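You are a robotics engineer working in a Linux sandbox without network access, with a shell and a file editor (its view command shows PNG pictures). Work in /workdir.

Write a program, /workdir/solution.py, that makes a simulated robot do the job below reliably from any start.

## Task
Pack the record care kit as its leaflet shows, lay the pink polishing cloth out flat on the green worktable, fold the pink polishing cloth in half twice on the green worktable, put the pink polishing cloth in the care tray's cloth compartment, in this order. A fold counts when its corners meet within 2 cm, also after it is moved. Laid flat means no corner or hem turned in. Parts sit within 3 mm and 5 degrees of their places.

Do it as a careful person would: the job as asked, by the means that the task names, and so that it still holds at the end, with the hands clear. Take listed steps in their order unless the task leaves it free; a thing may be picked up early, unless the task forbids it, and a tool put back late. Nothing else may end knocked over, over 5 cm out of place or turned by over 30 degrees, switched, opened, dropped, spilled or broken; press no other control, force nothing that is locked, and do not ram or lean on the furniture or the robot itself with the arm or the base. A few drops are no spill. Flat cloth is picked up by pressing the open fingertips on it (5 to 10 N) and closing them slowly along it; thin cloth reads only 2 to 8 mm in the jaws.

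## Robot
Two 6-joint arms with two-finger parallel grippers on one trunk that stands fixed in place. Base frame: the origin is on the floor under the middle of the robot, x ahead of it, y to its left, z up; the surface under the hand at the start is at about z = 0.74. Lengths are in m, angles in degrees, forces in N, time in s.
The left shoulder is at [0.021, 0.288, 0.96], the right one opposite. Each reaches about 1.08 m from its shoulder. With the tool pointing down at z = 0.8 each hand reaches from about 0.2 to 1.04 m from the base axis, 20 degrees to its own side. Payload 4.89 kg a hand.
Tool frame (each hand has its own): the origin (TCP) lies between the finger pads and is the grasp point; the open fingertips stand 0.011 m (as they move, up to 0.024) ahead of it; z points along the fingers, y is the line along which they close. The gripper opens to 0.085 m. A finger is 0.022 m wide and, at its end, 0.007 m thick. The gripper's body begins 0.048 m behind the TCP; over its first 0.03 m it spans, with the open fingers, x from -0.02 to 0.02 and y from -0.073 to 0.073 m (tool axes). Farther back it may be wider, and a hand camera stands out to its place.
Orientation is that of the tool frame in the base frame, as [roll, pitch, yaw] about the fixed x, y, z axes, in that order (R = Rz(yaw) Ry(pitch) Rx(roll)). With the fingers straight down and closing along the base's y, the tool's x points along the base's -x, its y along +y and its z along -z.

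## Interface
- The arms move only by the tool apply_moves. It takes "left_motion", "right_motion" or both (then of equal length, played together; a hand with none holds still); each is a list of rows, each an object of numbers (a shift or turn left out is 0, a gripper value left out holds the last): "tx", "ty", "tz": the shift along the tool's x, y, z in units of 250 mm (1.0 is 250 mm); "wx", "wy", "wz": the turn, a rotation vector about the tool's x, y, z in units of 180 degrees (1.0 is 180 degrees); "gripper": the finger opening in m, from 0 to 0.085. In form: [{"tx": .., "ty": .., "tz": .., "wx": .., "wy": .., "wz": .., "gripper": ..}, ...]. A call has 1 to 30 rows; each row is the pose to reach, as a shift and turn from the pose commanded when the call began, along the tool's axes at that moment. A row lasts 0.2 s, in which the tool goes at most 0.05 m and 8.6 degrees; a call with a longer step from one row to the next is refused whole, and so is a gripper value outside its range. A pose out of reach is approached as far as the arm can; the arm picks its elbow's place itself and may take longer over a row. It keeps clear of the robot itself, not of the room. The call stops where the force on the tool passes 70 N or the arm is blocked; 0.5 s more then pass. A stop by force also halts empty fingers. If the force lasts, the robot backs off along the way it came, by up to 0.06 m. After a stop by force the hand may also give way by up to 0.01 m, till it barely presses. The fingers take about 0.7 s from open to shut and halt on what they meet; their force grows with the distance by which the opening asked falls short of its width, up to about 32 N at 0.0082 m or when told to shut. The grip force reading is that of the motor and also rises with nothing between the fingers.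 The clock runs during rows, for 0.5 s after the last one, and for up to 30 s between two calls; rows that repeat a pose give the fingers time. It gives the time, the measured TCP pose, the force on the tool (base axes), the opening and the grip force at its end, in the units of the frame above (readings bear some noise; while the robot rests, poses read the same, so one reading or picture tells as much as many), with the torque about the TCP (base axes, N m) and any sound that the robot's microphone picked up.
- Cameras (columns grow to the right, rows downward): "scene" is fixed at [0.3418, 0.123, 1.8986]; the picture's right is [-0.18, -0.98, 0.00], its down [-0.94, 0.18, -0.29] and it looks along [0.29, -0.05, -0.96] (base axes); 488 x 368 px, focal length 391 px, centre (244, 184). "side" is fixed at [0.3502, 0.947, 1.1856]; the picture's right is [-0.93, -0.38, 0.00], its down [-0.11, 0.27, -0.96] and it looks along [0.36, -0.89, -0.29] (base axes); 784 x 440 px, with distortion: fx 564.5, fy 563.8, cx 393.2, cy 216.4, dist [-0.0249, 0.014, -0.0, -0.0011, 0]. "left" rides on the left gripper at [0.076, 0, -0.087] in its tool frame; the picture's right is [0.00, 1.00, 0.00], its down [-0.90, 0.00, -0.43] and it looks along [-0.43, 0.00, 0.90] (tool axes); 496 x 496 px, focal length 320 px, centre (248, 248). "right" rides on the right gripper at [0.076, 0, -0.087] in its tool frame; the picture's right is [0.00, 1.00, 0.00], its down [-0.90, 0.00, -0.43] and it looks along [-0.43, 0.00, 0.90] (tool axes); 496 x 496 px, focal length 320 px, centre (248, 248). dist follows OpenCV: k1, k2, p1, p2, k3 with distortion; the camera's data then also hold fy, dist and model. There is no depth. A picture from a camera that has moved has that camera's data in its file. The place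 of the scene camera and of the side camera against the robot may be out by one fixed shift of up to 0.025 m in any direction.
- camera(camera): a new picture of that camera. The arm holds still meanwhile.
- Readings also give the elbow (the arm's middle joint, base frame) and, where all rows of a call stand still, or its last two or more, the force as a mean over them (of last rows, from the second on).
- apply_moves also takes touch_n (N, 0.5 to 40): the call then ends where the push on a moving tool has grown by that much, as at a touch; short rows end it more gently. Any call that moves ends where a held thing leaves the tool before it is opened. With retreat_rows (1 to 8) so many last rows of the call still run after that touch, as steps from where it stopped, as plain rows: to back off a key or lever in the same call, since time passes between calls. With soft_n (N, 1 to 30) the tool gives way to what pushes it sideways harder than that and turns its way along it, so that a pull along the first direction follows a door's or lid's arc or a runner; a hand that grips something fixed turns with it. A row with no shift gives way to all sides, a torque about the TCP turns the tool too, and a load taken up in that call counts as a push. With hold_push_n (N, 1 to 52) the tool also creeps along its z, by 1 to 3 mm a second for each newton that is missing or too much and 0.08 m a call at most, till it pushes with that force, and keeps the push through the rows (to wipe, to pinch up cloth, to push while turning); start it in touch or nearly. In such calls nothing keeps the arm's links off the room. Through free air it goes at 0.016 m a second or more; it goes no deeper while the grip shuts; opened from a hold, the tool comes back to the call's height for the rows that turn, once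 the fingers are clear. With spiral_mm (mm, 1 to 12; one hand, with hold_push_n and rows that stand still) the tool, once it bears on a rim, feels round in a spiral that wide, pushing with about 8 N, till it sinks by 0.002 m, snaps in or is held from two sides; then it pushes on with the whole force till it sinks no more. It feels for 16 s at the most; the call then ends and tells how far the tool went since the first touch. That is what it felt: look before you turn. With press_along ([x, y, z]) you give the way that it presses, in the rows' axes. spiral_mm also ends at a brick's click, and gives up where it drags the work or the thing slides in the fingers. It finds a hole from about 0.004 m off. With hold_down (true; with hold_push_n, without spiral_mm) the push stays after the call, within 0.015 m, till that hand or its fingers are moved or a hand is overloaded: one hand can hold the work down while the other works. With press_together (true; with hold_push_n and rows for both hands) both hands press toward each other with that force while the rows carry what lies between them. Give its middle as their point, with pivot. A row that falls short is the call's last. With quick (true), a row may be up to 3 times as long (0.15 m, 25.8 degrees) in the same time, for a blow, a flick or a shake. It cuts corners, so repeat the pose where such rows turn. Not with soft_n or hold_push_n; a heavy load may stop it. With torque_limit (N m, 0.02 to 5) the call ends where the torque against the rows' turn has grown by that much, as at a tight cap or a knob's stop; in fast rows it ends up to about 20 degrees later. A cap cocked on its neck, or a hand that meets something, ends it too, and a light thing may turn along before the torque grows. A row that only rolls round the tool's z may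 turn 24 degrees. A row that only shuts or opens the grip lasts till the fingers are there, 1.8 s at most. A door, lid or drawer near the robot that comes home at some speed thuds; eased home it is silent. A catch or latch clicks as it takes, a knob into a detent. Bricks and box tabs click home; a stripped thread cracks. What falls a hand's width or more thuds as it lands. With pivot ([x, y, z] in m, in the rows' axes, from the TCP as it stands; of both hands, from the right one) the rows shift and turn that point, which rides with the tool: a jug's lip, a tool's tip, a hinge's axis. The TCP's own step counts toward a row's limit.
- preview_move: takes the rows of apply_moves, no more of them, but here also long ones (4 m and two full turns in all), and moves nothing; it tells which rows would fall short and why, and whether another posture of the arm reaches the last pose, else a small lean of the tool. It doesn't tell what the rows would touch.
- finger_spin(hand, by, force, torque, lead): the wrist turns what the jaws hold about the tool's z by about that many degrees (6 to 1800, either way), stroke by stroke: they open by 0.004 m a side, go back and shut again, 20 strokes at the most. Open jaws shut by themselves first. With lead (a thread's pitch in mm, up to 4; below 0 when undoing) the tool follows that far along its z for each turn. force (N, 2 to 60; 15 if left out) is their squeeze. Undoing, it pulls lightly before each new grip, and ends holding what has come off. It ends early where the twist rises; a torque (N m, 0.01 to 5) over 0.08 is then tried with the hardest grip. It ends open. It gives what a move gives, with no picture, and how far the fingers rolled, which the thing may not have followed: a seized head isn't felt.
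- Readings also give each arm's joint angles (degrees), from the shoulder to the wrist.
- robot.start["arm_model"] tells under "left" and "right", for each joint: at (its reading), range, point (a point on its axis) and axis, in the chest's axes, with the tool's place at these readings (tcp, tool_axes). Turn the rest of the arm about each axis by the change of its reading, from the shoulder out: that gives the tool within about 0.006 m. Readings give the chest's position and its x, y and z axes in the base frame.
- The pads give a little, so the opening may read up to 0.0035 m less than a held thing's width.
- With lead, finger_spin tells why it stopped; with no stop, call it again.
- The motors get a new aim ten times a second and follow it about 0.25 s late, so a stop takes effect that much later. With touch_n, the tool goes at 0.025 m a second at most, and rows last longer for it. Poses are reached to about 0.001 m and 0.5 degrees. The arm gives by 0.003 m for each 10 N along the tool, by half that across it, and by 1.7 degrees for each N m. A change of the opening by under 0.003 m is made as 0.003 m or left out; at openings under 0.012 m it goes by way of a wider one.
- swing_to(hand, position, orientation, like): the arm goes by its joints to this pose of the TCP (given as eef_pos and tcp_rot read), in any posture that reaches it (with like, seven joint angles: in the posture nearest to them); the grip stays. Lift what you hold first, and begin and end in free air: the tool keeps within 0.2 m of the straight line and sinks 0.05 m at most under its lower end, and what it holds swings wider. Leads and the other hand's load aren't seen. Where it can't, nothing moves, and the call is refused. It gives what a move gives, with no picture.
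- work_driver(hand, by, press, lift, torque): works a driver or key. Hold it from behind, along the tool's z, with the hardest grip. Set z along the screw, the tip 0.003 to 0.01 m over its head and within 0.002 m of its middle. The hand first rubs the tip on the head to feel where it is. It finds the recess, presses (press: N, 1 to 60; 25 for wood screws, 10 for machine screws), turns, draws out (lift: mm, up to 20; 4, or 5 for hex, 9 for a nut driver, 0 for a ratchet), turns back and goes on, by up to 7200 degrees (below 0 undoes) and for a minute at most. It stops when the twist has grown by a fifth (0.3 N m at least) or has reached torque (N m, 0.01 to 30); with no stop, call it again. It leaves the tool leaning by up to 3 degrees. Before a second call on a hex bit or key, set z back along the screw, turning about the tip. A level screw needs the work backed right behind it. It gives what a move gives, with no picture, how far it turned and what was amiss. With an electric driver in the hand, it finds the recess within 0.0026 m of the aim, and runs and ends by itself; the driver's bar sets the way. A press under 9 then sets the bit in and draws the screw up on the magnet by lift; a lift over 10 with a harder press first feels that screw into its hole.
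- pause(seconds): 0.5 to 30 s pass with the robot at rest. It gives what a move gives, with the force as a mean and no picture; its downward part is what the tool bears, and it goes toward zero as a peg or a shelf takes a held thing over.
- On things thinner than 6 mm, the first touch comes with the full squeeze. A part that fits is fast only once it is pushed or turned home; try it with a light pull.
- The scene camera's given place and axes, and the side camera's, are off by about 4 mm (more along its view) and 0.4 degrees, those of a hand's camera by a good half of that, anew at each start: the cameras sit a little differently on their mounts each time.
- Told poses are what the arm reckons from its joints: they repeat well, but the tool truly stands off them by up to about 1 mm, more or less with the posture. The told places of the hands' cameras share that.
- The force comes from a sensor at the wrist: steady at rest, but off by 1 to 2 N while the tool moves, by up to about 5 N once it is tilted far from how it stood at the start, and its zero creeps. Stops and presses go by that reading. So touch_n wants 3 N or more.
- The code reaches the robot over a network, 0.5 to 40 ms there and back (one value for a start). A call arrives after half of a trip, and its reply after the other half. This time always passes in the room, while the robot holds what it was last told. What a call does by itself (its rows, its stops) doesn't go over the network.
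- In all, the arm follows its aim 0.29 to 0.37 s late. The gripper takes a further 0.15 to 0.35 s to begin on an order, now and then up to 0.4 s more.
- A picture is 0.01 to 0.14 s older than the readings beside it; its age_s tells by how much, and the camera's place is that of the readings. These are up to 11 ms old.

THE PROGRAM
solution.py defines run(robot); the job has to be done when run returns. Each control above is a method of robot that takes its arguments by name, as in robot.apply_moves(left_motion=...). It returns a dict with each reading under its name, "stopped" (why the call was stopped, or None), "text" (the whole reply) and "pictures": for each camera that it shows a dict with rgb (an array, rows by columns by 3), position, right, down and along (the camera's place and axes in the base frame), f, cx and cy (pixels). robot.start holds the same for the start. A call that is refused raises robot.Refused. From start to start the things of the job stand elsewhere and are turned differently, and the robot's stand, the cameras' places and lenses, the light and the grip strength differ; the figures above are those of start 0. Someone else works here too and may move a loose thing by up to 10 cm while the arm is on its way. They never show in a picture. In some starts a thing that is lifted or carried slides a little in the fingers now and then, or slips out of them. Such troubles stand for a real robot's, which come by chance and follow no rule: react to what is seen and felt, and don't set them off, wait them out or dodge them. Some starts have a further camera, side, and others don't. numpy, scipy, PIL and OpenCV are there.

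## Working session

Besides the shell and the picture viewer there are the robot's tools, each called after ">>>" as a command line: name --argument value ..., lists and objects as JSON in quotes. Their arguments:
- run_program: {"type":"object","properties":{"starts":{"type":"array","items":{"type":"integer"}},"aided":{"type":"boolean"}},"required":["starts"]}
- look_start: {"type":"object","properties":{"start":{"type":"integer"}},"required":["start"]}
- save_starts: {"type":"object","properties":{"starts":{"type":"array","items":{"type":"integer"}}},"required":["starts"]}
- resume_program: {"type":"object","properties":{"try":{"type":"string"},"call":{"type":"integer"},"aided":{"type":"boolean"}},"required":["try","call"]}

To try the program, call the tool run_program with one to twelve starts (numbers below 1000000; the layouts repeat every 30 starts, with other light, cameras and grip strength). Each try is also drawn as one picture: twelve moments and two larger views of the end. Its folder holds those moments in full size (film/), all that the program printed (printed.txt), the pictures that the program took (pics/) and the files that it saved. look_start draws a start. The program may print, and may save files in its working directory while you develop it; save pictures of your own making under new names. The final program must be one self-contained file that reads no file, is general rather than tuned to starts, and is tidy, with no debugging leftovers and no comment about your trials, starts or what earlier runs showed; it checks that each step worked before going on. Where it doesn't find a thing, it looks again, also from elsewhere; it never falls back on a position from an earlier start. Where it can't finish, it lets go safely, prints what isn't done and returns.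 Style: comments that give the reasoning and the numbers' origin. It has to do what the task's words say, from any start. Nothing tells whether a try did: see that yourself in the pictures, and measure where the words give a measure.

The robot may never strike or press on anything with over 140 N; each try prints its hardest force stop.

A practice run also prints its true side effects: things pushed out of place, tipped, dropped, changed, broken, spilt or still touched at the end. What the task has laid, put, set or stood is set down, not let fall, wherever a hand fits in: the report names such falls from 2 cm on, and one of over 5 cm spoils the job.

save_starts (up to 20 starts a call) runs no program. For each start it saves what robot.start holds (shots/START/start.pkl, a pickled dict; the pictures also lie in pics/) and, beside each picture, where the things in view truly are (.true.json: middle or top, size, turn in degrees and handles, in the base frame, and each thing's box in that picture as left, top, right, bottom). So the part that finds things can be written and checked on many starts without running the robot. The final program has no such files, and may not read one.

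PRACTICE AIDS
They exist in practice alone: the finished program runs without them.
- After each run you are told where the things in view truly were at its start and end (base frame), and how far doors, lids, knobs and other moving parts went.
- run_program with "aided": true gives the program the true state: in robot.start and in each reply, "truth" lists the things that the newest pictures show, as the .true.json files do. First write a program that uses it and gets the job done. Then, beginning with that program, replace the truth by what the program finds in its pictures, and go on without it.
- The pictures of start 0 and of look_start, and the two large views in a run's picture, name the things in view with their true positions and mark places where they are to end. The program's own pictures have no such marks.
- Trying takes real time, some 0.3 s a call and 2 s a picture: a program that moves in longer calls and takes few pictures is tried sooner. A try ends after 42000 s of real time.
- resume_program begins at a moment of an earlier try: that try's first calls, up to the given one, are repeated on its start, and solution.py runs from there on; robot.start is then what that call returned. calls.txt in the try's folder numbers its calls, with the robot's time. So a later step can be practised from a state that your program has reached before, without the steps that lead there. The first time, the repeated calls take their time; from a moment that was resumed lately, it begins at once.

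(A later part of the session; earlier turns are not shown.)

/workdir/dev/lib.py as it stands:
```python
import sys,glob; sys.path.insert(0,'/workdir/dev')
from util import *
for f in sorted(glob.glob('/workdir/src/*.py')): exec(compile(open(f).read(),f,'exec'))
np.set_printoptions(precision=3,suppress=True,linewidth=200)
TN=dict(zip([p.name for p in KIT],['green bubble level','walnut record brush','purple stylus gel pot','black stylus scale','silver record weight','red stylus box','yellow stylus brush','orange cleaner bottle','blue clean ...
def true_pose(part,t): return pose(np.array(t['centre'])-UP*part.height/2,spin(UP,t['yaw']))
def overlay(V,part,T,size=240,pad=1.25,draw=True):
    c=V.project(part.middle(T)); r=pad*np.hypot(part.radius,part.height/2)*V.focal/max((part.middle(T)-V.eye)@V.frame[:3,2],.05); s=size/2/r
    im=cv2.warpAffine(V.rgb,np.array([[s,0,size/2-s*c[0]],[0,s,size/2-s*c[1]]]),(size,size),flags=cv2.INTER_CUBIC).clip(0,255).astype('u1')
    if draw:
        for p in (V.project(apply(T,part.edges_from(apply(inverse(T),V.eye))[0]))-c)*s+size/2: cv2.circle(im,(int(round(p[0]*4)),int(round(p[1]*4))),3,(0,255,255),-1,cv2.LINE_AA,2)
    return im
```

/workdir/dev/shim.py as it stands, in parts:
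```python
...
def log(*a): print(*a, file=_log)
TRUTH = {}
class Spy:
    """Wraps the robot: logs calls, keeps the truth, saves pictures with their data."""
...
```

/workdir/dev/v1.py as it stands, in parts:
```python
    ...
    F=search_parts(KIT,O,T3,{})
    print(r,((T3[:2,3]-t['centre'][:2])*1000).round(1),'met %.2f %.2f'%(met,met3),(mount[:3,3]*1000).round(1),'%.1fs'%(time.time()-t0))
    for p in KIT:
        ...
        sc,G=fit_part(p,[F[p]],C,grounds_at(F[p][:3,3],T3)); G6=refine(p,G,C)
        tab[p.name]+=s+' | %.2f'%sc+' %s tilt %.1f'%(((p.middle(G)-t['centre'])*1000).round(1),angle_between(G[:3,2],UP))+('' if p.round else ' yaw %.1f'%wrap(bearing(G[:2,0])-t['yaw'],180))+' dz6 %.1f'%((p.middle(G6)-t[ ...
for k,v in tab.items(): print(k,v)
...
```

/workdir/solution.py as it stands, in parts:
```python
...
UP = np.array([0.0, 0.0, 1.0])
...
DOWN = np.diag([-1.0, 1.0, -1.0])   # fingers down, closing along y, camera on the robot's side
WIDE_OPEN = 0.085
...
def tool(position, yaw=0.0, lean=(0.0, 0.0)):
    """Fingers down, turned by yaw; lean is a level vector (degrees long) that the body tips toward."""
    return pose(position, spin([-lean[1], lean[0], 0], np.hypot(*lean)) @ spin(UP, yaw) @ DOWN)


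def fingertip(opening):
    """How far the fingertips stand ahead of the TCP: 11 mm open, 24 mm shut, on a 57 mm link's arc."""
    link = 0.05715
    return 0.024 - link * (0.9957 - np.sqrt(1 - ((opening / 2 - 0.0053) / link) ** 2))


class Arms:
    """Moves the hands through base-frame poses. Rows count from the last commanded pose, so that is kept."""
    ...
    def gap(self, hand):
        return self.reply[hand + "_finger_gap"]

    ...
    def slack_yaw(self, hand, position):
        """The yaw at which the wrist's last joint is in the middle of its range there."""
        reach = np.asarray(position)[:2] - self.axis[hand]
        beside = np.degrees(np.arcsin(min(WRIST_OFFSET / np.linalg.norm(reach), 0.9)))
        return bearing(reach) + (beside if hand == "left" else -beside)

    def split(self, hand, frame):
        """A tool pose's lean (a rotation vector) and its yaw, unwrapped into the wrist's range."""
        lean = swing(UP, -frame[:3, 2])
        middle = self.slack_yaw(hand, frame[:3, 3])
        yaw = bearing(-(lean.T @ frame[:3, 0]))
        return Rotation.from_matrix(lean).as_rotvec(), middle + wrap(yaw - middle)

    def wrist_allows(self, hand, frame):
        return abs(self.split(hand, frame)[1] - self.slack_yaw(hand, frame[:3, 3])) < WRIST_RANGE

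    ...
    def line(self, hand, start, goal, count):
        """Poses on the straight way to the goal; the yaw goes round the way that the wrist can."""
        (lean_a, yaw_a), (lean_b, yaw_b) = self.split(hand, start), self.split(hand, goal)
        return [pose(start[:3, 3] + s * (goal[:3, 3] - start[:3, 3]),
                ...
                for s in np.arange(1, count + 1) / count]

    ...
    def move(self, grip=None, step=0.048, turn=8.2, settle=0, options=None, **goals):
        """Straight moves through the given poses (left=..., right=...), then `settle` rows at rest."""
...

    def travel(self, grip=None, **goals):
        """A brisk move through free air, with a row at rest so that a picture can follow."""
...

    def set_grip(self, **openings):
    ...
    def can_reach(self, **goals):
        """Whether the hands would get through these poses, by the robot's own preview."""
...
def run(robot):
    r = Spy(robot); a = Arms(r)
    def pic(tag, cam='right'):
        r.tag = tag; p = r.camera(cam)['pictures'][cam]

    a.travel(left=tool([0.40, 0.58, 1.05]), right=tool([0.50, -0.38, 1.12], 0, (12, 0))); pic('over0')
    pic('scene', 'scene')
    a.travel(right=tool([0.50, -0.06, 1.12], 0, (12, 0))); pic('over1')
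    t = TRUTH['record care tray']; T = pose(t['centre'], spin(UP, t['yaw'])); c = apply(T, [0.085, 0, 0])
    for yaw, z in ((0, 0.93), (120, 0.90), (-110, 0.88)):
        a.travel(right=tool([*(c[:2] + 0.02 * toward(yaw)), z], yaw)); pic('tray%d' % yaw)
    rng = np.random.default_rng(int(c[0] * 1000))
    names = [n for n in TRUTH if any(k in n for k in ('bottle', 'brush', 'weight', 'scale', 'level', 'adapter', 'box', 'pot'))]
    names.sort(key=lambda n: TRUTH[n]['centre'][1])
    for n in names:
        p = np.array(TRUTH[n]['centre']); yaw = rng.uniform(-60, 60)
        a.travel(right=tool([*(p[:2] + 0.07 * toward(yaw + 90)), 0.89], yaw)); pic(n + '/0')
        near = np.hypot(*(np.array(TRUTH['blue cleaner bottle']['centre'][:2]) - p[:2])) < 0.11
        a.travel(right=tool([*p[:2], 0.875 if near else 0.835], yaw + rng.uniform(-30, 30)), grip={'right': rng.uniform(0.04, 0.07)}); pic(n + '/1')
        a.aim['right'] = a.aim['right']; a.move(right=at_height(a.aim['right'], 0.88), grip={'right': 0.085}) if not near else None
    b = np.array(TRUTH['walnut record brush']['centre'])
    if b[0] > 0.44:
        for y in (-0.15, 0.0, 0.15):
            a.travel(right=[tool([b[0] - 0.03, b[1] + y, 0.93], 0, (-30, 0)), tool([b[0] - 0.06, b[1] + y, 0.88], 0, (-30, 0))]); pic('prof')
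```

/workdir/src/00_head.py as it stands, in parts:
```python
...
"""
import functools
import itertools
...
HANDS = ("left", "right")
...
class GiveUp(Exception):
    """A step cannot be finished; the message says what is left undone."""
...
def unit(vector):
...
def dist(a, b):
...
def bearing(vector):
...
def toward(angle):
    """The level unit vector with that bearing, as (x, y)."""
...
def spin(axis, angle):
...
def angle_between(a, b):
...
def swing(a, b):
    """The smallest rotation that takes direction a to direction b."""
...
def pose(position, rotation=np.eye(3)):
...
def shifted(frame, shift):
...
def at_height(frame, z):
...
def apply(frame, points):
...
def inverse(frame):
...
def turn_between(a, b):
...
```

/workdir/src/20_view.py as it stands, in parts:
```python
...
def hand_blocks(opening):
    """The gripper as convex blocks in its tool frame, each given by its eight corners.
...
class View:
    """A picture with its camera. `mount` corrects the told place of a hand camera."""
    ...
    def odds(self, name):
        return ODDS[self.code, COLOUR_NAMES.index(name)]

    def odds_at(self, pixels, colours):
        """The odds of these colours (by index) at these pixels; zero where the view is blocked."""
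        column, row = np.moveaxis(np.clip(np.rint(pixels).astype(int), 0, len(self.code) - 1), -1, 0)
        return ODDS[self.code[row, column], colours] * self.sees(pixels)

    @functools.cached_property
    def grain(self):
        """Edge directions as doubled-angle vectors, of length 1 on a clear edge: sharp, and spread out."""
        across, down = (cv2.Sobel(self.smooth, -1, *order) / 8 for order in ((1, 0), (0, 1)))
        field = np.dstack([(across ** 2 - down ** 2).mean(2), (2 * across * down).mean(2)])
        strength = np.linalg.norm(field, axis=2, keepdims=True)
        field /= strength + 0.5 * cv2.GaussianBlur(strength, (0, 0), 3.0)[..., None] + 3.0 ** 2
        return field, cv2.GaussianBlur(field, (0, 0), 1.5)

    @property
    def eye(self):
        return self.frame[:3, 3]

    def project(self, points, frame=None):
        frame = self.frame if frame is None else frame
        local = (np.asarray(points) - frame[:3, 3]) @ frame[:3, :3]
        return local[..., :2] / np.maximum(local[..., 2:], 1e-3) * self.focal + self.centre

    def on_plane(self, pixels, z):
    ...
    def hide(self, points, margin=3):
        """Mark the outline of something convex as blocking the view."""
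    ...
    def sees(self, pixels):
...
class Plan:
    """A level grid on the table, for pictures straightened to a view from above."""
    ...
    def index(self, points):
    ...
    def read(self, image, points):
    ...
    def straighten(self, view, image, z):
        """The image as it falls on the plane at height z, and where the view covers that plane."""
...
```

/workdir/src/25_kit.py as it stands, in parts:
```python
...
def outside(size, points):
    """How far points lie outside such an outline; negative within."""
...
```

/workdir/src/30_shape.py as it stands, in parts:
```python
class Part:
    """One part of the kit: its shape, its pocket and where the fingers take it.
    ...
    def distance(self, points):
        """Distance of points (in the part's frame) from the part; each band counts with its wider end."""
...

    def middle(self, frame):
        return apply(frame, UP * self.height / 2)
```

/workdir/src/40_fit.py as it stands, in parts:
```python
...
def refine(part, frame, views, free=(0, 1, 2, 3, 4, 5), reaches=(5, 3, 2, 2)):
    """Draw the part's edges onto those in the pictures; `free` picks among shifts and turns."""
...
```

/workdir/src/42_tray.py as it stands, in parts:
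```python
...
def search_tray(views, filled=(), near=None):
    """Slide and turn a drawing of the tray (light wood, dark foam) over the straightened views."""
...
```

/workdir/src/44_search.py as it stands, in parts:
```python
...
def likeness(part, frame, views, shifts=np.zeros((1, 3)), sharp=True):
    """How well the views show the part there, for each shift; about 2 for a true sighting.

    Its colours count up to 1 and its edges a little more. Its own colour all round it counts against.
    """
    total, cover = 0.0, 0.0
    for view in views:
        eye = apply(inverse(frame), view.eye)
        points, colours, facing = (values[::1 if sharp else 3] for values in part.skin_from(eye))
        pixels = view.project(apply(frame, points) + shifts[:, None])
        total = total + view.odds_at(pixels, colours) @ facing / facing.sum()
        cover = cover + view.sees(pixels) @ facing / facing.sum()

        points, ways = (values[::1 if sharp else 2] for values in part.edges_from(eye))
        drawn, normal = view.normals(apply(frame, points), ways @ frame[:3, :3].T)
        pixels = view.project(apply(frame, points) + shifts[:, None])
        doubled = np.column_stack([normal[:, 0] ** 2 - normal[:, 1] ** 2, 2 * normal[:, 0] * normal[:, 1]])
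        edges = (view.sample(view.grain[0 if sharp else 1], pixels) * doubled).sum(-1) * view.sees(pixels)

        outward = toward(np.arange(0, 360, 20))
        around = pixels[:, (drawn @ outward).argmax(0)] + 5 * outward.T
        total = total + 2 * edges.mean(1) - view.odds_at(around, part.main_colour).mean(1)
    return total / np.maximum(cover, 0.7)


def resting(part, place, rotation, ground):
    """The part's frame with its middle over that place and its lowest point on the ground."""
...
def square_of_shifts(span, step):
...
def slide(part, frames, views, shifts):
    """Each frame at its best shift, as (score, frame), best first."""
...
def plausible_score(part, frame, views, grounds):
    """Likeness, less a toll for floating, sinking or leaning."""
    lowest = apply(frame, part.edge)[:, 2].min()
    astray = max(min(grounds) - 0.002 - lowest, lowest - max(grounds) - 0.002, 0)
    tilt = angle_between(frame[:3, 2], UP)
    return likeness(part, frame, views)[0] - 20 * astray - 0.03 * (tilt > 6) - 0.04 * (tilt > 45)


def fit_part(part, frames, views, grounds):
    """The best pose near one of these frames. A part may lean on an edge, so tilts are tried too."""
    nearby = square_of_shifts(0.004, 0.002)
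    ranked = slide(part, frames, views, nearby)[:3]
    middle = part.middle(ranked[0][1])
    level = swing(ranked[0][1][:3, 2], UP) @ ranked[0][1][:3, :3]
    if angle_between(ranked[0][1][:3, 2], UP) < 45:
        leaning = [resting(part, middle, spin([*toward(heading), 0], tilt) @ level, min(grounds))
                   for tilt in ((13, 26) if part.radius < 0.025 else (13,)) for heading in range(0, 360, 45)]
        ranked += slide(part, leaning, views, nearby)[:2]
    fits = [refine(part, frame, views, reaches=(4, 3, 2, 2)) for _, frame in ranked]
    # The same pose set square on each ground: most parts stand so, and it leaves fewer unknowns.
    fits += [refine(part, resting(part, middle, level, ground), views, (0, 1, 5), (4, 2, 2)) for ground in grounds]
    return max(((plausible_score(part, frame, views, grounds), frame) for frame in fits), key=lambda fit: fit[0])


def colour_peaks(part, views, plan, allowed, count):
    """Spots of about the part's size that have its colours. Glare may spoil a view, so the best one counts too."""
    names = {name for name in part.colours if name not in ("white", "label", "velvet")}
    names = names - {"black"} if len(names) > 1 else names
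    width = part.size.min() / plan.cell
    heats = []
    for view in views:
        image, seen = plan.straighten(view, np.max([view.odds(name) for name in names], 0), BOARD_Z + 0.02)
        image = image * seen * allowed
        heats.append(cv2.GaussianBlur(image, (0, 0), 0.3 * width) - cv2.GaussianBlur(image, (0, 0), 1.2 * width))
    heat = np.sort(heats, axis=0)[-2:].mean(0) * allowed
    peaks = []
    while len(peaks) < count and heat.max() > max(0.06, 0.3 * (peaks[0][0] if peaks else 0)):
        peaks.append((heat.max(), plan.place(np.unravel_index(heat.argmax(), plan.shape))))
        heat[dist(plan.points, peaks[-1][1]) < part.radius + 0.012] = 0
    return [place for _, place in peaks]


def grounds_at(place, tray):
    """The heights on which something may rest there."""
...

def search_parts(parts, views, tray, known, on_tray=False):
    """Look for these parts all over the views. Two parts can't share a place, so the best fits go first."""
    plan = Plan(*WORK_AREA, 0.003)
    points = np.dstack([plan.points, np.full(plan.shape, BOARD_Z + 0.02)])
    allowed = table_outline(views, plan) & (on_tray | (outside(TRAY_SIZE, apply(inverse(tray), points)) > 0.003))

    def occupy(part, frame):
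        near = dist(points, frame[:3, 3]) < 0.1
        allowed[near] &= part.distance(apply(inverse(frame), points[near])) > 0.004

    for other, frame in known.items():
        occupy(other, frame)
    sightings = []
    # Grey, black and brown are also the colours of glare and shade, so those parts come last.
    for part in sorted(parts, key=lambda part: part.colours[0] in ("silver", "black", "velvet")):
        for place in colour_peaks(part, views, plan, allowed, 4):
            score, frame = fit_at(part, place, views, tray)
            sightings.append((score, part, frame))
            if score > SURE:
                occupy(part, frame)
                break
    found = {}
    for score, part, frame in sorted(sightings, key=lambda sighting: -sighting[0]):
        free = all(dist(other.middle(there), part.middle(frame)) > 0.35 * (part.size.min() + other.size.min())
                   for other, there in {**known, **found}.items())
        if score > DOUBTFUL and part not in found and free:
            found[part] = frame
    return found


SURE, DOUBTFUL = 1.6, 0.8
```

```bash
cd /workdir && cat > src/32_parts.py <<'E'
# In the order of the leaflet (its steps 2, 3 and 4). Shapes and pockets are measured in close-ups.
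KIT = [
    Part("bubble level", (32,), [(0.2, 0, "green"), (0.2, 22, "green"), (4, 22, "green")], "lime",
         pocket=(179, -62, 0), grip=(32, 12), marks=[(0, 22, (5.6,), "white")]),
    Part("record brush", (102, 34), [(2, 0, "velvet"), (0.5, 5, "velvet"), (0.2, 28, "walnut"), (2.5, 32, "walnut")],
         "walnut", pocket=(86, -62, 0), grip=(34, 14)),
    Part("gel pot", (42,), [(0.8, 0, "purple"), (0, 24.5, "purple"), (1.2, 26, "purple")], "purple",
         pocket=(-6, -60, 0), grip=(42, 13)),
    Part("stylus scale", (66, 36), [(0.4, 0, "black"), (0, 21, "black")], "black",
         pocket=(159, 0, 0), grip=(36, 12), marks=[(19, 22, (20,), "white"), (-12, 22, (32, 22), "display")]),
    Part("record weight", (56,), [(0.4, 0, "silver"), (0, 14, "silver"), (2, 16, "silver"), (12, 17, "silver"),
                                  (12, 35, "silver"), (15, 38, "silver")], "silver",
         pocket=(64, -2, 0), grip=(32, 20)),
    Part("stylus box", (40, 26), [(0.2, 0, "red"), (0.2, 25.5, "red")], "red",
         pocket=(-8, -2, 90), grip=(26, 13)),
    Part("stylus brush", (18,), [(0, 0, "yellow"), (0, 39, "yellow"), (3, 40.5, "yellow"), (3, 49, "black")], "black",
         pocket=(174, 58, 0), grip=(18, 20)),
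    Part("orange bottle", (24,), [(0.3, 0, "orange"), (0, 11, "orange"), (0, 33, "label"), (0, 37.5, "orange"),
                                  (5, 44, "orange"), (5, 54.5, "white")], "white",
         pocket=(116, 58, 0), grip=(24, 18)),
    Part("blue bottle", (36,), [(0.3, 0, "blue"), (0, 19, "blue"), (0, 56.5, "label"), (0, 64.5, "blue"),
                                (7.5, 75.5, "blue"), (7.5, 94.5, "white")], "white",
         pocket=(54, 58, 0), grip=(36, 42)),
    Part("spindle adapter", (38,), [(0.2, 0, "brass"), (0, 22.5, "brass"), (12, 32, "brass")], "brass",
         pocket=(-6, 58, 0), grip=(38, 12)),
]


E
python - <<'E'
def sub(f,a,b):
    s=open(f).read(); assert a in s,(f,a); open(f,'w').write(s.replace(a,b))
f='src/44_search.py'
sub(f,'''        total = total + view.odds_at(pixels, colours) @ facing / facing.sum()
''','''        weight = facing / np.bincount(colours, facing)[colours] ** 0.6      # small marks tell much
        total = total + view.odds_at(pixels, colours) @ weight / weight.sum()
''')
sub(f,'''    return likeness(part, frame, views)[0] - 20 * astray - 0.03 * (tilt > 6) - 0.04 * (tilt > 45)''','''    toll = np.interp(tilt, [0, 0.1, 40, 70, 110, 150], [0, 0.12, 0.12, 0.2, 0.2, 0.4])
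    return likeness(part, frame, views)[0] - 20 * astray - toll''')
s=open(f).read()
a=s.index('def fit_part'); b=s.index('def colour_peaks')
s=s[:a]+'''def fit_part(part, frames, views, grounds):
    """The best pose near one of these frames, as (score, frame). A part may lean on an edge, so tilts are tried too."""
    nearby = square_of_shifts(0.006, 0.002)
    ranked = slide(part, frames, views, nearby)[:3]
    middle, rotation = part.middle(ranked[0][1]), ranked[0][1][:3, :3]
    standing = angle_between(rotation[:, 2], UP) < 45
    level = swing(rotation[:, 2], UP) @ rotation
    if standing:
        leaning = [resting(part, middle, spin([*toward(heading), 0], tilt) @ level, min(grounds))
                   for tilt in ((13, 26) if part.radius < 0.025 else (14,)) for heading in range(0, 360, 30)]
        ranked += slide(part, leaning, views, nearby)[:3]
    fits = [refine(part, frame, views, reaches=(4, 3, 2, 2)) for _, frame in ranked]
    if standing:
        # Set square on a ground, as most parts stand, it has fewer unknowns and is found more exactly.
        fits = [frame for frame in fits if angle_between(frame[:3, 2], UP) > 5]
        for ground in grounds:
            frame = slide(part, [resting(part, middle, level, ground)], views, 1.5 * nearby)[0][1]
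            fits.append(refine(part, frame, views, (0, 1, 5), (4, 3, 2, 2)))
    return max(((plausible_score(part, frame, views, grounds), frame) for frame in fits), key=lambda fit: fit[0])


'''+s[b:]
open(f,'w').write(s)
E
cd dev; sed -i "s/dz6 %.1f'%((p.middle(G6)-t\['centre'\])\[2\]\*1000)/flat %.2f'%max(likeness(p,refine(p,resting(p,p.middle(G),swing(G[:3,2],UP)@G[:3,:3],g),C,(0,1,5)),C)[0] for g in(.74,.749))/" v1.py; python v1.py | paste -sd' ' | sed 's/ \([a-z]* [a-z]* \)    /\n\1\n/g; s/  */ /g' | fold -w 220
```

```text
013_start0 [ 1.1 -0.2] met 0.72 0.66 [-1.9 -0.3 -0.7] 2.4s 013_start8 [-0.5 0.1] met 0.62 0.68 [-0.8 0.8 -3.6] 7.1s 013_start13 [-0.1 -0.1] met 0.50 0.74 [-0.9 -0.8 -6.8] 2.5s 013_start27 [ 0.9 -0.1] met 0.70 0.74 [0.5 0
.3 2.7] 2.8s 013_start12 [0.5 1.3] met 0.77 0.72 [-0.3 -1.6 0.7] 4.8s
bubble level 
1.85 err 1 tilt 0/0 | 2.20 [0.8 0.8 0. ] tilt 0.0 flat 2.20 1.95 err 1 tilt 25/24 | 2.18 [-1. 0.5 0.3] tilt 23.4 flat 1.39 2.13 err 0 tilt 0/0 | 2.30 [-0.2 0.7 0. ] tilt 0.0 flat 2.30 2.03 err 1 tilt 33/32 | 1.94 [0.7 0.
9 0.3] tilt 31.5 flat 0.88 2.07 err 0 tilt 0/0 | 2.18 [0.3 0.1 0. ] tilt 0.0 flat 2.16
record brush 
2.02 err 1 tilt 0/0 | 1.72 [1.2 0.9 0. ] tilt 0.0 yaw 0.2 flat 1.73 2.04 err 1 tilt 0/0 | 1.89 [-0.4 0.9 0. ] tilt 0.0 yaw 0.1 flat 1.88 1.94 err 1 tilt 0/0 | 1.97 [0.2 0.7 0. ] tilt 0.0 yaw 0.2 flat 1.97 2.00 err 1 tilt
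 0/0 | 2.00 [1.1 1.1 0. ] tilt 0.0 yaw 0.2 flat 1.99 2.08 err 0 tilt 0/0 | 1.18 [-12. -56.8 0. ] tilt 0.0 yaw 0.2 flat 1.19
gel pot 
2.27 err 1 tilt 0/0 | 2.19 [1.2 0.8 0. ] tilt 0.0 flat 2.19 2.37 err 1 tilt 0/0 | 2.22 [-0.5 1. 0. ] tilt 0.0 flat 2.23 2.36 err 1 tilt 0/0 | 2.29 [-0.1 0.8 0. ] tilt 0.0 flat 2.30 2.39 err 1 tilt 0/0 | 2.20 [0.9 0.8 0. 
] tilt 0.0 flat 2.20 2.40 err 0 tilt 0/0 | 2.27 [0. 0.3 0. ] tilt 0.0 flat 2.27
stylus scale 
1.87 err 1 tilt 0/0 | 2.08 [ 0.9 0.7 -0.5] tilt 0.0 yaw 0.1 flat 2.08 1.32 err 260 tilt 160/15 | -0.41 [-102.2 236. 2.1] tilt 160.2 yaw -24.0 flat 0.00 2.06 err 4 tilt 16/17 | 2.02 [-0.5 0.4 -0.9] tilt 16.8 yaw -0.2 flat
 1.41 1.77 err 4 tilt 0/10 | 1.89 [ 1.4 0.1 -1.3] tilt 11.0 yaw 0.0 flat 1.40 1.77 err 99 tilt 23/0 | 0.24 [-87.8 63.4 -0.5] tilt 0.0 yaw -6.4 flat 0.25
record weight 
1.66 err 0 tilt 0/0 | 1.28 [0.9 0.9 0. ] tilt 0.0 flat 1.32 1.34 err 2 tilt 18/17 | 1.28 [-0.3 0.4 -0.1] tilt 17.2 flat 0.85 1.88 err 1 tilt 0/0 | 1.50 [-0.1 0.6 0. ] tilt 0.0 flat 1.50 2.06 err 1 tilt 0/0 | 1.47 [1.2 1.
1 0. ] tilt 0.0 flat 1.47 1.57 err 9 tilt 0/0 | 1.26 [ 0.2 -0.2 0. ] tilt 0.0 flat 1.27
stylus box 
1.80 err 1 tilt 0/0 | 1.89 [ 0.7 0.9 -0.2] tilt 0.0 yaw 0.4 flat 1.89 1.66 err 0 tilt 0/0 | 1.75 [-0.3 1. -0.2] tilt 0.0 yaw -0.6 flat 1.76 1.80 err 1 tilt 0/0 | 1.95 [-0.1 0.7 -0.2] tilt 0.0 yaw -0.5 flat 1.95 1.82 err 
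0 tilt 0/0 | 1.74 [ 0.9 1.1 -0.2] tilt 0.0 yaw -0.0 flat 1.74 1.56 err 0 tilt 0/0 | 1.80 [ 0.1 -0.1 -0.2] tilt 0.0 yaw 0.4 flat 1.80
stylus brush 
1.61 err 0 tilt 0/0 | 1.98 [ 1.2 0.8 -0.5] tilt 0.0 flat 1.98 1.46 err 1 tilt 0/0 | 1.99 [-0.4 0.9 -0.5] tilt 0.0 flat 2.00 1.67 err 1 tilt 0/0 | 2.10 [-0.1 0.8 -0.5] tilt 0.0 flat 2.10 1.59 err 1 tilt 0/0 | 2.06 [ 0.8 0
.9 -0.5] tilt 0.0 flat 2.06 1.57 err 9 tilt 0/0 | 2.00 [-0.2 -0.1 -0.5] tilt 0.0 flat 2.01
orange bottle 
1.80 err 1 tilt 0/0 | 1.90 [1.1 0.9 0.2] tilt 0.0 flat 1.90 1.92 err 1 tilt 0/0 | 1.82 [-0.7 0.9 0.2] tilt 0.0 flat 1.82 2.07 err 1 tilt 0/0 | 2.09 [-0.6 1.1 0.2] tilt 0.0 flat 2.09 2.03 err 1 tilt 0/0 | 2.09 [1.1 0.8 0.
2] tilt 0.0 flat 2.10 1.93 err 0 tilt 0/0 | 1.95 [0.3 0.6 0.2] tilt 0.0 flat 1.95
blue bottle 
2.06 err 5 tilt 12/0 | 2.00 [ 0.5 1.1 -0.8] tilt 0.0 flat 2.00 1.73 err 1 tilt 90/90 | 1.72 [-0.9 1.2 0.2] tilt 90.3 flat 0.34 2.13 err 0 tilt 0/0 | 2.26 [-0.2 0.4 -0.8] tilt 0.0 flat 2.25 2.21 err 1 tilt 0/0 | 2.28 [ 0.
9 0.5 -0.8] tilt 0.0 flat 2.28 1.94 err 0 tilt 0/0 | 2.13 [-0.2 -0. -0.8] tilt 0.0 flat 2.14
spindle adapter 
2.03 err 1 tilt 0/0 | 2.05 [0.7 1. 0. ] tilt 0.0 flat 2.06 1.79 err 1 tilt 0/0 | 1.91 [-0.3 1. 0. ] tilt 0.0 flat 1.91 2.11 err 0 tilt 0/0 | 2.12 [0. 0.7 0. ] tilt 0.0 flat 2.12 1.96 err 1 tilt 0/0 | 2.09 [1. 0.7 0. ] ti
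lt 0.0 flat 2.10 1.78 err 0 tilt 0/0 | 1.96 [0.1 0.3 0. ] tilt 0.0 flat 1.97
```

```bash
cd /workdir && python - <<'E'
def sub(f,a,b):
    s=open(f).read(); assert a in s,(f,a); open(f,'w').write(s.replace(a,b))
sub('src/30_shape.py','''    def middle(self, frame):''','''    @functools.cached_property
    def seated(self):
        """The part without the foot that its pocket hides."""
        other = copy.copy(self)
        for names in (("edge", "edge_way", "edge_face", "edge_other", "crease"), ("skin", "skin_normal", "skin_colour")):
            shown = getattr(self, names[0])[:, 2] > FOAM_TOP - POCKET_FLOOR + 0.001
            for name in names:
                setattr(other, name, getattr(self, name)[shown])
        return other

    def middle(self, frame):''')
sub('src/00_head.py','import functools','import collections\nimport copy\nimport functools')
sub('src/44_search.py','''key=lambda part: part.colours[0] in ("silver", "black", "velvet")):''','''key=lambda part: {"velvet": 1, "silver": 2, "black": 3}.get(part.colours[0], 0)):''')
sub('src/44_search.py','max(0.06, 0.3 * (peaks[0][0] if peaks else 0))','0.05')
E
cat > src/50_bench.py <<'E'
# ------------------------------------------------------------------------------------------------
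# What is known of the bench
# ------------------------------------------------------------------------------------------------

SAFE_Z = 0.89                       # the TCP's height at which shut fingers pass over the tall bottle
PARKED = {"left": tool([0.40, 0.60, 1.05]), "right": tool([0.42, -0.45, 1.05])}
TRAY_MET = 0.35                     # a true fit meets about 0.7 of the tray's borders, a false one under 0.2


def overlook(point, height, yaw=0.0, lean=12.0):
    """A tool pose whose camera is that high over the table and has the point clear of the fingers."""
    frame = tool(np.zeros(3), yaw, lean * toward(yaw))
    eye = np.array([*(np.asarray(point)[:2] - 0.03 * height * toward(yaw)), TABLE_Z + height])
    return shifted(frame, eye - apply(frame, CAMERA_IN_TOOL[:3, 3]))


@functools.lru_cache(maxsize=None)
def hand_points(opening):
    """Points over the gripper and its camera, for clearance checks."""
    weights = np.array([np.prod(np.where(list(itertools.product((0, 1), repeat=3)), mix, 1 - np.array(mix)), 1)
                        for mix in itertools.product((0, 0.33, 0.67, 1), (0, 0.25, 0.5, 0.75, 1), (0, 0.5, 1))])
    camera = [(x, y, z) for z in (-0.072, -0.125) for x in (0.04, 0.10) for y in (-0.028, 0.028)]
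    return np.vstack([weights @ block for block in [*hand_blocks(opening), np.array(camera)]])


class Bench:
    """The tray and the parts as last seen, and the cameras that see them."""

    def __init__(self, robot):
        self.robot = robot
        self.arms = Arms(robot)
        self.mount = {hand: np.eye(4) for hand in HANDS}
        self.tray = None
        self.loose = {}             # part -> frame
        self.packed = []

    def look(self, hand):
        picture = self.robot.camera(camera=hand)["pictures"][hand]
        return View(picture, self.mount[hand], self.arms.gap(hand))

    def view_from(self, hand, frame):
        """Go there over the top of everything, and take a picture."""
        here = self.arms.aim[hand]
        way = [at_height(here, SAFE_Z)] if here[2, 3] < SAFE_Z - 0.005 else []
        self.arms.travel(**{hand: way + [frame]})
        return self.look(hand)

    def places(self):
        return {**self.loose, **{part: self.tray @ part.pocket for part in self.packed}}

    def clearance(self, points, but=None):
        """The least distance of these points from the parts and the tray's walls."""
        local = apply(inverse(self.tray), points)
        in_bay = np.min([outside(size, local - [x, 0, 0]) for x, size, _ in (FOAM_BAY, CLOTH_BAY)], axis=0)
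        across, above = np.maximum(outside(TRAY_SIZE, local), -in_bay), local[..., 2] - TRAY_TOP
        least = (np.hypot(np.maximum(across, 0), np.maximum(above, 0)) + np.minimum(np.maximum(across, above), 0)).min()
        for part, frame in self.places().items():
            near = points[dist(points, part.middle(frame)) < np.hypot(part.radius, part.height / 2) + 0.03]
            if part is not but and len(near):
                least = min(least, part.distance(apply(inverse(frame), near)).min())
        return least

    def without_parts(self, view, extra=()):
        """A copy of the view in which the known parts block the sight."""
        other = copy.copy(view)
        other.clear = view.clear.copy()
        for part, frame in [*self.places().items(), *extra]:
            other.hide(apply(frame, part.edge))
        return other

    def track_tray(self, views, held=()):
        """Bring the tray's place up to date, searching if it has been moved; False if it isn't to be seen."""
        if self.tray is not None:
            frame, _, met = refine_tray(self.tray, [self.without_parts(view, held) for view in views],
                                        self.packed, reaches=(4, 3, 2, 2))
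            if met > TRAY_MET:
                self.tray = frame
                return True
        before, self.tray = self.tray, search_tray(views, self.packed, self.tray)
        frame, _, met = refine_tray(self.tray, [self.without_parts(view, held) for view in views], self.packed)
        self.tray = frame if met > TRAY_MET else before
        return met > TRAY_MET

    def calibrate(self, hand, far_views):
        """A hand camera sits some millimetres off its told place, more than the pockets' 1 mm of play.

        Seen from three sides, the tray gives its own place and the camera's seat together.
        """
        for _ in range(3):
            middle = apply(self.tray, [FOAM_BAY[0], 0, 0])[:2]
            slack = self.arms.slack_yaw(hand, middle)
            views = [self.view_from(hand, tool([*(middle + 0.04 * toward(slack + yaw)), z], slack + yaw))
                     for yaw, z in ((-100, 0.90), (5, 0.95), (110, 0.89))]
            frame, mount, met = refine_tray(self.tray, views + far_views, self.packed, mount=self.mount[hand])
            if min(refine_tray(frame, [view], self.packed, reaches=(2,))[2] for view in views) > TRAY_MET:
                self.tray, self.mount[hand] = frame, mount
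                return
            # The views disagree, so the tray was moved meanwhile.
            for view in views + far_views:
                view.frame = view.told @ self.mount[hand]
            far_views = [self.view_from(hand, overlook(middle, 0.42))]
            self.track_tray(far_views)
        raise GiveUp("the tray could not be measured")

    def overview(self, round_number=0):
        """Views of the right half of the table from high up; each further round stands elsewhere."""
        offset = 0.07 * toward(137 * round_number) * (round_number > 0)
        middle = np.array([0.53, -0.20]) if self.tray is None else self.tray[:2, 3] - [0.08, 0]
        spots = [middle + offset + [0, y] for y in (-0.14, 0.03, 0.20)]
        spots.sort(key=lambda spot: spot[1] * np.sign(middle[1] - self.arms.aim["right"][1, 3] + 1e-6))
        return [self.view_from("right", overlook(spot, 0.42)) for spot in spots]

    def take_stock(self):
        """Find the tray, calibrate the right camera on it and find the parts."""
        self.arms.travel(grip={hand: WIDE_OPEN for hand in HANDS}, left=PARKED["left"],
                         right=overlook([0.53, -0.34], 0.42))
        for round_number in range(4):
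            views = self.overview(round_number)
            if self.track_tray(views):
                self.calibrate("right", views)
                self.loose = search_parts(KIT, views, self.tray, {})
                return
        raise GiveUp("the tray was not found")

    def recheck(self, views):
        """Drop what these views should show and don't, and look in them for what is missing."""
        for part, frame in list(self.loose.items()):
            shown = [view for view in views if view.sees(view.project(apply(frame, part.edge))).mean() > 0.8]
            if shown:
                score, frame = slide(part, [frame], shown, square_of_shifts(0.004, 0.001))[0]
                if likeness(part, frame, shown)[0] < DOUBTFUL:
                    del self.loose[part]
        missing = [part for part in KIT if part not in self.places()]
        if missing:
            self.loose.update(search_parts(missing, views, self.tray, self.places()))

    def is_seated(self, part, views):
        """Whether the views show the part down in its pocket; one on the rim stands 10 mm higher."""
        home = self.tray @ part.pocket
        frame = refine(part.seated, home, views, (0, 1) if part.round else (0, 1, 5), (4, 3, 2))
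        return (dist(frame[:3, 3], home[:3, 3]) < 0.0025 and turn_between(frame, home) < 4
                and likeness(part.seated, frame, views)[0] > DOUBTFUL)

    def hunt(self, part):
        """Search the table and the tray for a lost part, from new places each time."""
        for round_number in range(4):
            views = self.overview(round_number)
            self.track_tray(views)
            self.recheck(views)
            if part not in self.loose:
                self.loose.update(search_parts([part], views, self.tray, self.places(), on_tray=True))
            if part in self.loose:
                return
        raise GiveUp(f"the {part.name} was not found")


E
cat > src/55_pack.py <<'E'
# ------------------------------------------------------------------------------------------------
# Packing
# ------------------------------------------------------------------------------------------------

SQUEEZE = 0.008                     # asking for this much under a part's width gives the full grip
RELEASE = 0.007                     # the jaws open by this much to let go between close neighbours


def backed_off(frame, distance):
    return shifted(frame, -distance * frame[:3, 2])


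class Packer:
    """Puts the parts in their pockets with the right hand."""

    def __init__(self, bench):
        self.bench, self.arms = bench, bench.arms

    def pack_all(self):
        bench, tries = self.bench, collections.Counter()
        while len(bench.packed) < len(KIT) or not self.all_seated():
            part = next(part for part in KIT if part not in bench.packed)
            tries[part] += 1
            if tries[part] > 8:
                raise GiveUp(f"the {part.name} could not be packed")
            self.pack(part)

    def all_seated(self):
        """A last look at the whole kit; what isn't seated counts as loose again."""
        bench = self.bench
        middle = apply(bench.tray, [FOAM_BAY[0], 0, 0])
        doubted = list(bench.packed)
        for offset in ([0, 0], [-0.05, 0.07], [0.05, -0.07]):
            view = bench.view_from("right", overlook(middle[:2] + offset, 0.27))
            bench.track_tray([view])
            doubted = [part for part in doubted if not bench.is_seated(part, [view])]
            if not doubted:
                return True
        for part in doubted:
            self.unpack(part)
        return False

    def unpack(self, part):
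        if part in self.bench.packed:
            self.bench.packed.remove(part)
        self.bench.loose[part] = self.bench.tray @ part.pocket

    def pack(self, part):
        """One go at a part. If anything is amiss it ends with the hand empty and up, for a new look."""
        bench = self.bench
        if part not in bench.loose:
            bench.hunt(part)
        view = self.look_over(part)
        if view is None:
            return
        held = self.pick(part, view)
        if held is None:
            return
        upright = angle_between((self.arms.aim["right"] @ held)[:3, 2], UP) < 45 and held[2, 2] < -0.9
        if not (upright and self.insert(part, held)) and self.holding(part):
            self.set_down(part, held, view)
        if part not in bench.places():
            self.recover(part)

    def look_over(self, part):
        """A view of the part and its neighbours from above and a little aside; None if it has gone."""
        bench = self.bench
        place = part.middle(bench.loose[part])
        aside = 0.05 * unit(bench.tray[:2, 3] - place[:2])
        view = bench.view_from("right", overlook(place[:2] + aside, 0.29))
        bench.track_tray([view])
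        bench.recheck([view])
        if part not in bench.loose:
            return None
        score, frame = fit_part(part, [bench.loose[part]], [view], grounds_at(bench.loose[part][:3, 3], bench.tray))
        bench.loose[part] = frame
        return view

    # -- choosing the grasp

    def grasps(self, part, frame):
        """Poses of the TCP in the part's frame, each with the width between the pads."""
        lean = angle_between(frame[:3, 2], UP)
        if lean < 50:
            position = UP * (part.grip_height + fingertip(part.grip_width))
            return [(pose(position, spin(UP, yaw) @ DOWN), part.grip_width)
                    for yaw in (range(0, 360, 15) if part.round else (0, 180))]
        # A lying part is taken with the hand leaning 45 degrees toward its top: a quarter turn about
        # the closing line then stands it up, with the hand leaning as much the other way.
        axis = unit(frame[:3, 2] * [1, 1, 0]) if lean < 140 else frame[:3, 0]
        across = np.cross(UP, axis)
        width = np.ptp(apply(frame, part.edge) @ across)
        options = []
        for slant, side in itertools.product((45, 35), (1, -1)):
            along = -spin(across, slant) @ UP
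            rotation = np.column_stack([np.cross(side * across, along), side * across, along])
            hand = pose(part.middle(frame), rotation)
            lowest = apply(hand, hand_points(round(width, 3))[:60])[:, 2].min()
            rise = max(0.0, apply(frame, part.edge)[:, 2].min() + 0.003 - lowest)
            options.append((inverse(frame) @ backed_off(hand, rise / -along[2]), width))
        return [option for option in options if option[1] < WIDE_OPEN - 0.008]

    def seats(self, part, grasp):
        """Tool poses that have the part in its pocket, best first, each with its merit."""
        bench, options = self.bench, []
        points = hand_points(round(part.grip_width + RELEASE, 3))
        middle = apply(bench.tray, [FOAM_BAY[0], 0, 0])
        for yaw in range(0, 360, 15) if part.round else (0, 180):
            frame = bench.tray @ part.pocket @ pose(np.zeros(3), spin(UP, yaw)) @ grasp
            if self.arms.wrist_allows("right", frame):
                merit = (min(bench.clearance(apply(frame, points), part), 0.005)
                         - 0.004 * dist(apply(frame, CAMERA_IN_TOOL[:3, 3])[:2], middle[:2])   # a view of the tray
                         - 3e-6 * abs(self.arms.split("right", frame)[1])
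                         - 0.002 * (not part.round and bool(part.marks) and yaw == 180))
                options.append((merit, frame))
        return sorted(options, key=lambda option: -option[0])

    def choose_grasp(self, part, frame):
        """The grasp with most room, as (TCP pose in the part's frame, width, opening); None if there is none."""
        bench, options = self.bench, []
        ground = apply(frame, part.edge)[:, 2].min()
        for grasp, width in self.grasps(part, frame):
            hand = frame @ grasp
            if not self.arms.wrist_allows("right", hand):
                continue
            merit = -4e-6 * abs(self.arms.split("right", hand)[1])
            if grasp[2, 2] > -0.9:
                merit += 0.004 * hand[2, 0]         # the camera on the upper side
            elif not part.round:
                merit += max([seat[0] for seat in self.seats(part, grasp)], default=-0.02)
            for play in (0.016, 0.011, 0.007):
                opening = round(min(width + play, WIDE_OPEN), 3)
                points = apply(hand, hand_points(opening))
                room = min(bench.clearance(points, part), points[:, 2].min() - ground + 0.001, play / 2)
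                options.append((merit + room, room, grasp, width, opening))
        for _, room, grasp, width, opening in sorted(options, key=lambda option: -option[0])[:12]:
            hand = frame @ grasp
            if room > -0.002 and self.arms.can_reach(right=[at_height(hand, SAFE_Z), backed_off(hand, 0.04), hand]):
                return grasp, width, opening
        return None

    # -- the moves

    def holding(self, part):
        """The pads give by up to 3.5 mm; empty, the jaws close by the whole squeeze."""
        return self.arms.gap("right") > self.width - 0.0055

    def let_go(self, opening):
        """Open and draw straight back, then up."""
        self.arms.set_grip(right=min(opening, WIDE_OPEN))
        here = self.arms.aim["right"]
        back = backed_off(here, 0.04)
        self.arms.move(right=[backed_off(here, 0.015), back, at_height(back, max(SAFE_Z, back[2, 3] + 0.02))], settle=1)

    def pick(self, part, far_view):
        """Take the part. Returns its pose in the tool's frame, or None with the hand empty."""
        bench, arms = self.bench, self.arms
        for _ in range(3):
            frame = bench.loose[part]
            choice = self.choose_grasp(part, frame)
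            if choice is None:
                raise GiveUp(f"there is no room to take the {part.name}")
            grasp, self.width, opening = choice
            # The last look is from just over the part, so that it can hardly have been moved since.
            proud = -apply(inverse(grasp), part.edge)[:, 2].min() + fingertip(opening)
            hover = backed_off(frame @ grasp, proud + 0.012)
            arms.travel(grip={"right": opening},
                        right=[at_height(hover, max(SAFE_Z, hover[2, 3])), hover])
            view = bench.look("right")
            grounds = grounds_at(frame[:3, 3], bench.tray)
            score, found = fit_part(part, [frame], [far_view, view], grounds)
            if part.round:
                found[:3, :3] = swing(frame[:3, 2], found[:3, 2]) @ frame[:3, :3]
            if likeness(part, found, [view])[0] < DOUBTFUL:
                del bench.loose[part]
                bench.recheck([view])
                return None
            bench.loose[part] = found
            if dist(found[:3, 3], frame[:3, 3]) < 0.012 and turn_between(found, frame) < 12:
                break
            arms.move(right=at_height(arms.aim["right"], SAFE_Z))
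        else:
            return None
        hand = found @ grasp
        arms.move(right=backed_off(hand, proud + 0.005))
        if not arms.move(right=hand, step=0.01, options={"touch_n": 5}):
            self.let_go(opening)
            return None
        arms.set_grip(right=self.width - SQUEEZE)
        if not (self.holding(part) and arms.gap("right") < self.width + 0.004):
            self.let_go(opening)
            return None
        del bench.loose[part]
        held = inverse(grasp)
        return held

    def carry(self, part, held, goal):
        """Take the part to over its goal, as low as it can safely go: a slip then does least harm."""
        arms, start = self.arms, self.arms.aim["right"]
        points = np.vstack([hand_points(round(self.width, 3))[::3], apply(held, part.edge[::2])])
        for foot in np.arange(0.795, 0.90, 0.01):
            ends = [shifted(frame, UP * max(0.012, foot - apply(frame, points)[:, 2].min())) for frame in (start, goal)]
            way = arms.line("right", *ends, 12)
            sunk = np.array([apply(frame, points)[:, 2].min() for frame in way]).min()
            if sunk > foot - 0.012 and self.bench.clearance(np.vstack([apply(frame, points) for frame in way])) > 0.012:
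                break
        return arms.move(right=[shifted(start, UP * 0.01), *ends], step=0.04, settle=1) and self.holding(part)

    def insert(self, part, held):
        """Put the held part in its pocket and let go. False if it is still held, or lost on the way."""
        bench, arms = self.bench, self.arms
        grasp = inverse(held)
        seats = self.seats(part, grasp)
        if not seats or not self.carry(part, held, seats[0][1]):
            return False
        seat = inverse(bench.tray) @ seats[0][1]
        view = bench.look("right")
        if not bench.track_tray([view], [(part, arms.aim["right"] @ held)]):
            return False
        goal = bench.tray @ seat
        if dist(goal[:2, 3], arms.aim["right"][:2, 3]) > 0.01:
            return self.insert(part, held)
        depth = FOAM_TOP - POCKET_FLOOR
        if not arms.move(right=[at_height(goal, arms.aim["right"][2, 3]), shifted(goal, UP * (depth + 0.005))], step=0.02):
            return False
        arms.move(right=shifted(goal, -UP * 0.0005), step=0.004, options={"touch_n": 4})
        if arms.pose("right")[2, 3] > goal[2, 3] + 0.003:
            arms.play({"right": [arms.aim["right"]] * 3}, hold_push_n=8, spiral_mm=5)
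        if arms.pose("right")[2, 3] > goal[2, 3] + 0.003:
            arms.move(right=shifted(arms.aim["right"], UP * 0.025), step=0.015)
            return False
        self.let_go(self.width + RELEASE)
        view = bench.look("right")
        bench.packed.append(part)
        bench.track_tray([view])
        if not bench.is_seated(part, [view]):
            self.unpack(part)
        return True

    def free_spots(self, part, view):
        """Places where the part can stand flat with room for the fingers, as (x, y, ground), nearest first."""
        here = self.arms.aim["right"][:2, 3]
        plan, spots = Plan(here - 0.25, here + 0.25, 0.005), []
        for name, ground in (("table", TABLE_Z), ("board", BOARD_Z)):
            odds, seen = plan.straighten(view, view.odds(name), ground)
            room = ndimage.distance_transform_edt(np.pad(seen & (odds > 0.5), 1))[1:-1, 1:-1] * plan.cell
            for place, free in zip(plan.points[room > part.radius + 0.006], room[room > part.radius + 0.006]):
                spots.append((dist(place, here) - 3 * min(free - part.radius, 0.035), np.array([*place, ground])))
        return [spot for _, spot in sorted(spots, key=lambda spot: spot[0])]

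    def set_down(self, part, held, view):
        """Stand the held part on a free, flat place, to be taken afresh."""
        bench, arms = self.bench, self.arms
        rotation = (arms.aim["right"] @ held)[:3, :3]
        tilt = angle_between(rotation[:, 2], UP)
        if tilt > 120:      # upside down: it is laid on its side first
            rotation = spin(arms.aim["right"][:3, 1], 90 * np.sign(arms.aim["right"][2, 0])) @ rotation
        else:
            rotation = swing(rotation[:, 2], UP) @ rotation
        points = np.vstack([hand_points(round(min(self.width + 0.015, WIDE_OPEN), 3)), apply(held, part.edge)])
        for spot, yaw in itertools.product(self.free_spots(part, view)[:200:10], (0, 45, -45, 90, -90, 135, -135, 180)):
            frame = resting(part, spot, spin(UP, yaw) @ rotation, spot[2])
            goal = frame @ inverse(held)
            if (arms.wrist_allows("right", goal) and bench.clearance(apply(goal, points)) > 0.01
                    and arms.can_reach(right=[shifted(arms.aim["right"], UP * 0.05), shifted(goal, UP * 0.05), goal])):
                break
        else:
            raise GiveUp(f"there is no free place to set down the {part.name}")
        if self.carry(part, held, goal):
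            arms.move(right=shifted(goal, UP * 0.012), step=0.02)
            arms.move(right=shifted(goal, -UP * 0.012), step=0.004, options={"touch_n": 4})
            self.let_go(self.width + 0.015)
            bench.loose[part] = frame

    def recover(self, part):
        """The part has left the fingers, or isn't where it was: get the hand clear for a search."""
        self.let_go(self.arms.gap("right") + RELEASE)


E
cat > dev/trace.py <<'E'

def _short(x):
    if isinstance(x, Part): return x.name
    if isinstance(x, np.ndarray): return ('T%s/%.0f' % (x[:3, 3].round(4), angle_between(x[:3, 2], UP))) if x.shape == (4, 4) else str(x.round(3)) if x.size < 9 else 'arr'
    if isinstance(x, (tuple, list)): return '(' + ','.join(map(_short, x[:6])) + ')'
    if isinstance(x, dict): return '{' + ','.join(_short(k) for k in x) + '}'
    if isinstance(x, (float, np.floating)): return '%.4g' % x
    if isinstance(x, (bool, np.bool_, int, str, type(None), np.integer)): return str(x)
    return '.'
SPY = []
def trace(owner, *names, enter=False):
    for name in names:
        def wrap_(f, name=name):
            def g(*a, **k):
                args = ','.join(s for s in map(_short, a) if s != '.')
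                if enter:
                    log('>', name, args)
                    if SPY: old, SPY[0].tag = SPY[0].tag, name + ':' + args[:24]
                r = f(*a, **k)
                if enter and SPY: SPY[0].tag = old
                log('<', name, args[:40] if enter else args[:120], '->', _short(r)); return r
            return g
        if owner is None: globals()[name] = wrap_(globals()[name])
        else: setattr(owner, name, wrap_(getattr(owner, name)))
TN = dict(zip([p.name for p in KIT], ['green bubble level', 'walnut record brush', 'purple stylus gel pot', 'black stylus scale', 'silver record weight', 'red stylus box', 'yellow stylus brush', 'orange cleaner bottle', 'blue cleaner bottle', 'brass spindle adapter']))
def report_parts():
    t = TRUTH.get('record care tray')
    if not t: return
    T = pose([*t['centre'][:2], 0], spin(UP, t['yaw'])); bad = []
    for p in KIT:
        q = TRUTH.get(TN[p.name])
        if q and (dist(p.middle(T @ p.pocket), q['centre']) > 0.003 or q['tilt'] > 4): bad.append((p.name, q['centre'], q['tilt']))
    log('RESULT parts not seated:', bad)
trace(Packer, 'pack', 'pick', 'insert', 'set_down', 'recover', 'all_seated', 'look_over', enter=True)
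trace(Bench, 'hunt', 'calibrate', 'take_stock', enter=True)
trace(Packer, 'choose_grasp', 'carry'); trace(Bench, 'is_seated', 'track_tray'); trace(None, 'search_parts')
_rt = refine_tray
def refine_tray(*a, **k):
    r = _rt(*a, **k); log('  tray', _short(r[0]), '%.1f' % bearing(r[0][:2, 0]), 'met %.2f' % r[2], '' if r[1] is None else (r[1][:3, 3] * 1000).round(1)); return r
_fp = fit_part
def fit_part(part, *a):
    r = _fp(part, *a); t = TRUTH.get(TN[part.name])
    log('  fit', part.name, '%.2f' % r[0], _short(r[1]), *([((part.middle(r[1]) - t['centre']) * 1000).round(1), t['tilt']] if t else [])); return r
E
cat > dev/p1.py <<'E'
def run(robot):
    r = Spy(robot); SPY.append(r); bench = Bench(r)
    try:
        bench.take_stock(); _pickle.dump(bench.mount, open('mount.pkl', 'wb'))
        Packer(bench).pack_all()
    except GiveUp as e: log('GIVEUP', e)
    except Exception:
        import traceback; log('CRASH', traceback.format_exc())
    r.camera('scene'); report_parts()
E
cat > dev/build.sh <<'E'
#!/bin/bash
cd /workdir; cat $(ls src/*.py | grep -v 90_run) dev/shim.py dev/trace.py "$@" > solution.py
E
chmod +x dev/build.sh; dev/build.sh dev/p1.py; python dev/mock.py 0; tail -n 12 /tmp/mock/log.txt | cut -c1-200
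```

```text
mock ok, sim time 16
< track_tray (.,.,.) -> False
 [20] apply 3 {'quick': True} real 0/1 t 13.9  ('r', [0.6177, 0.0544, 1.0591], [180.0, -12.0, 180.0], [0, 0, 0.0], 0.085) 
 [21] pic v010 right take_stock:
 [22] apply 4 {'quick': True} real 0/1 t 15.2  ('r', [0.6177, -0.1156, 1.0591], [-180.0, -12.0, -180.0], [0, 0, 0.0], 0.085) 
 [23] pic v011 right take_stock:
 [24] apply 4 {'quick': True} real 0/1 t 16.5  ('r', [0.6177, -0.2856, 1.0591], [180.0, -12.0, 180.0], [0, 0, 0.0], 0.085) 
 [25] pic v012 right take_stock:
  tray T[0.7236 0.1771 0.    ]/0 -89.8 met 0.25 
< track_tray (.,.,.) -> False
GIVEUP the tray was not found
 [26] pic v013 scene take_stock:
RESULT parts not seated: [('bubble level', [0.448, -0.094, 0.76], 0), ('record brush', [0.462, -0.221, 0.765], 0), ('gel pot', [0.533, -0.232, 0.762], 0), ('stylus scale', [0.465, -0.365, 0.76], 0), (
```

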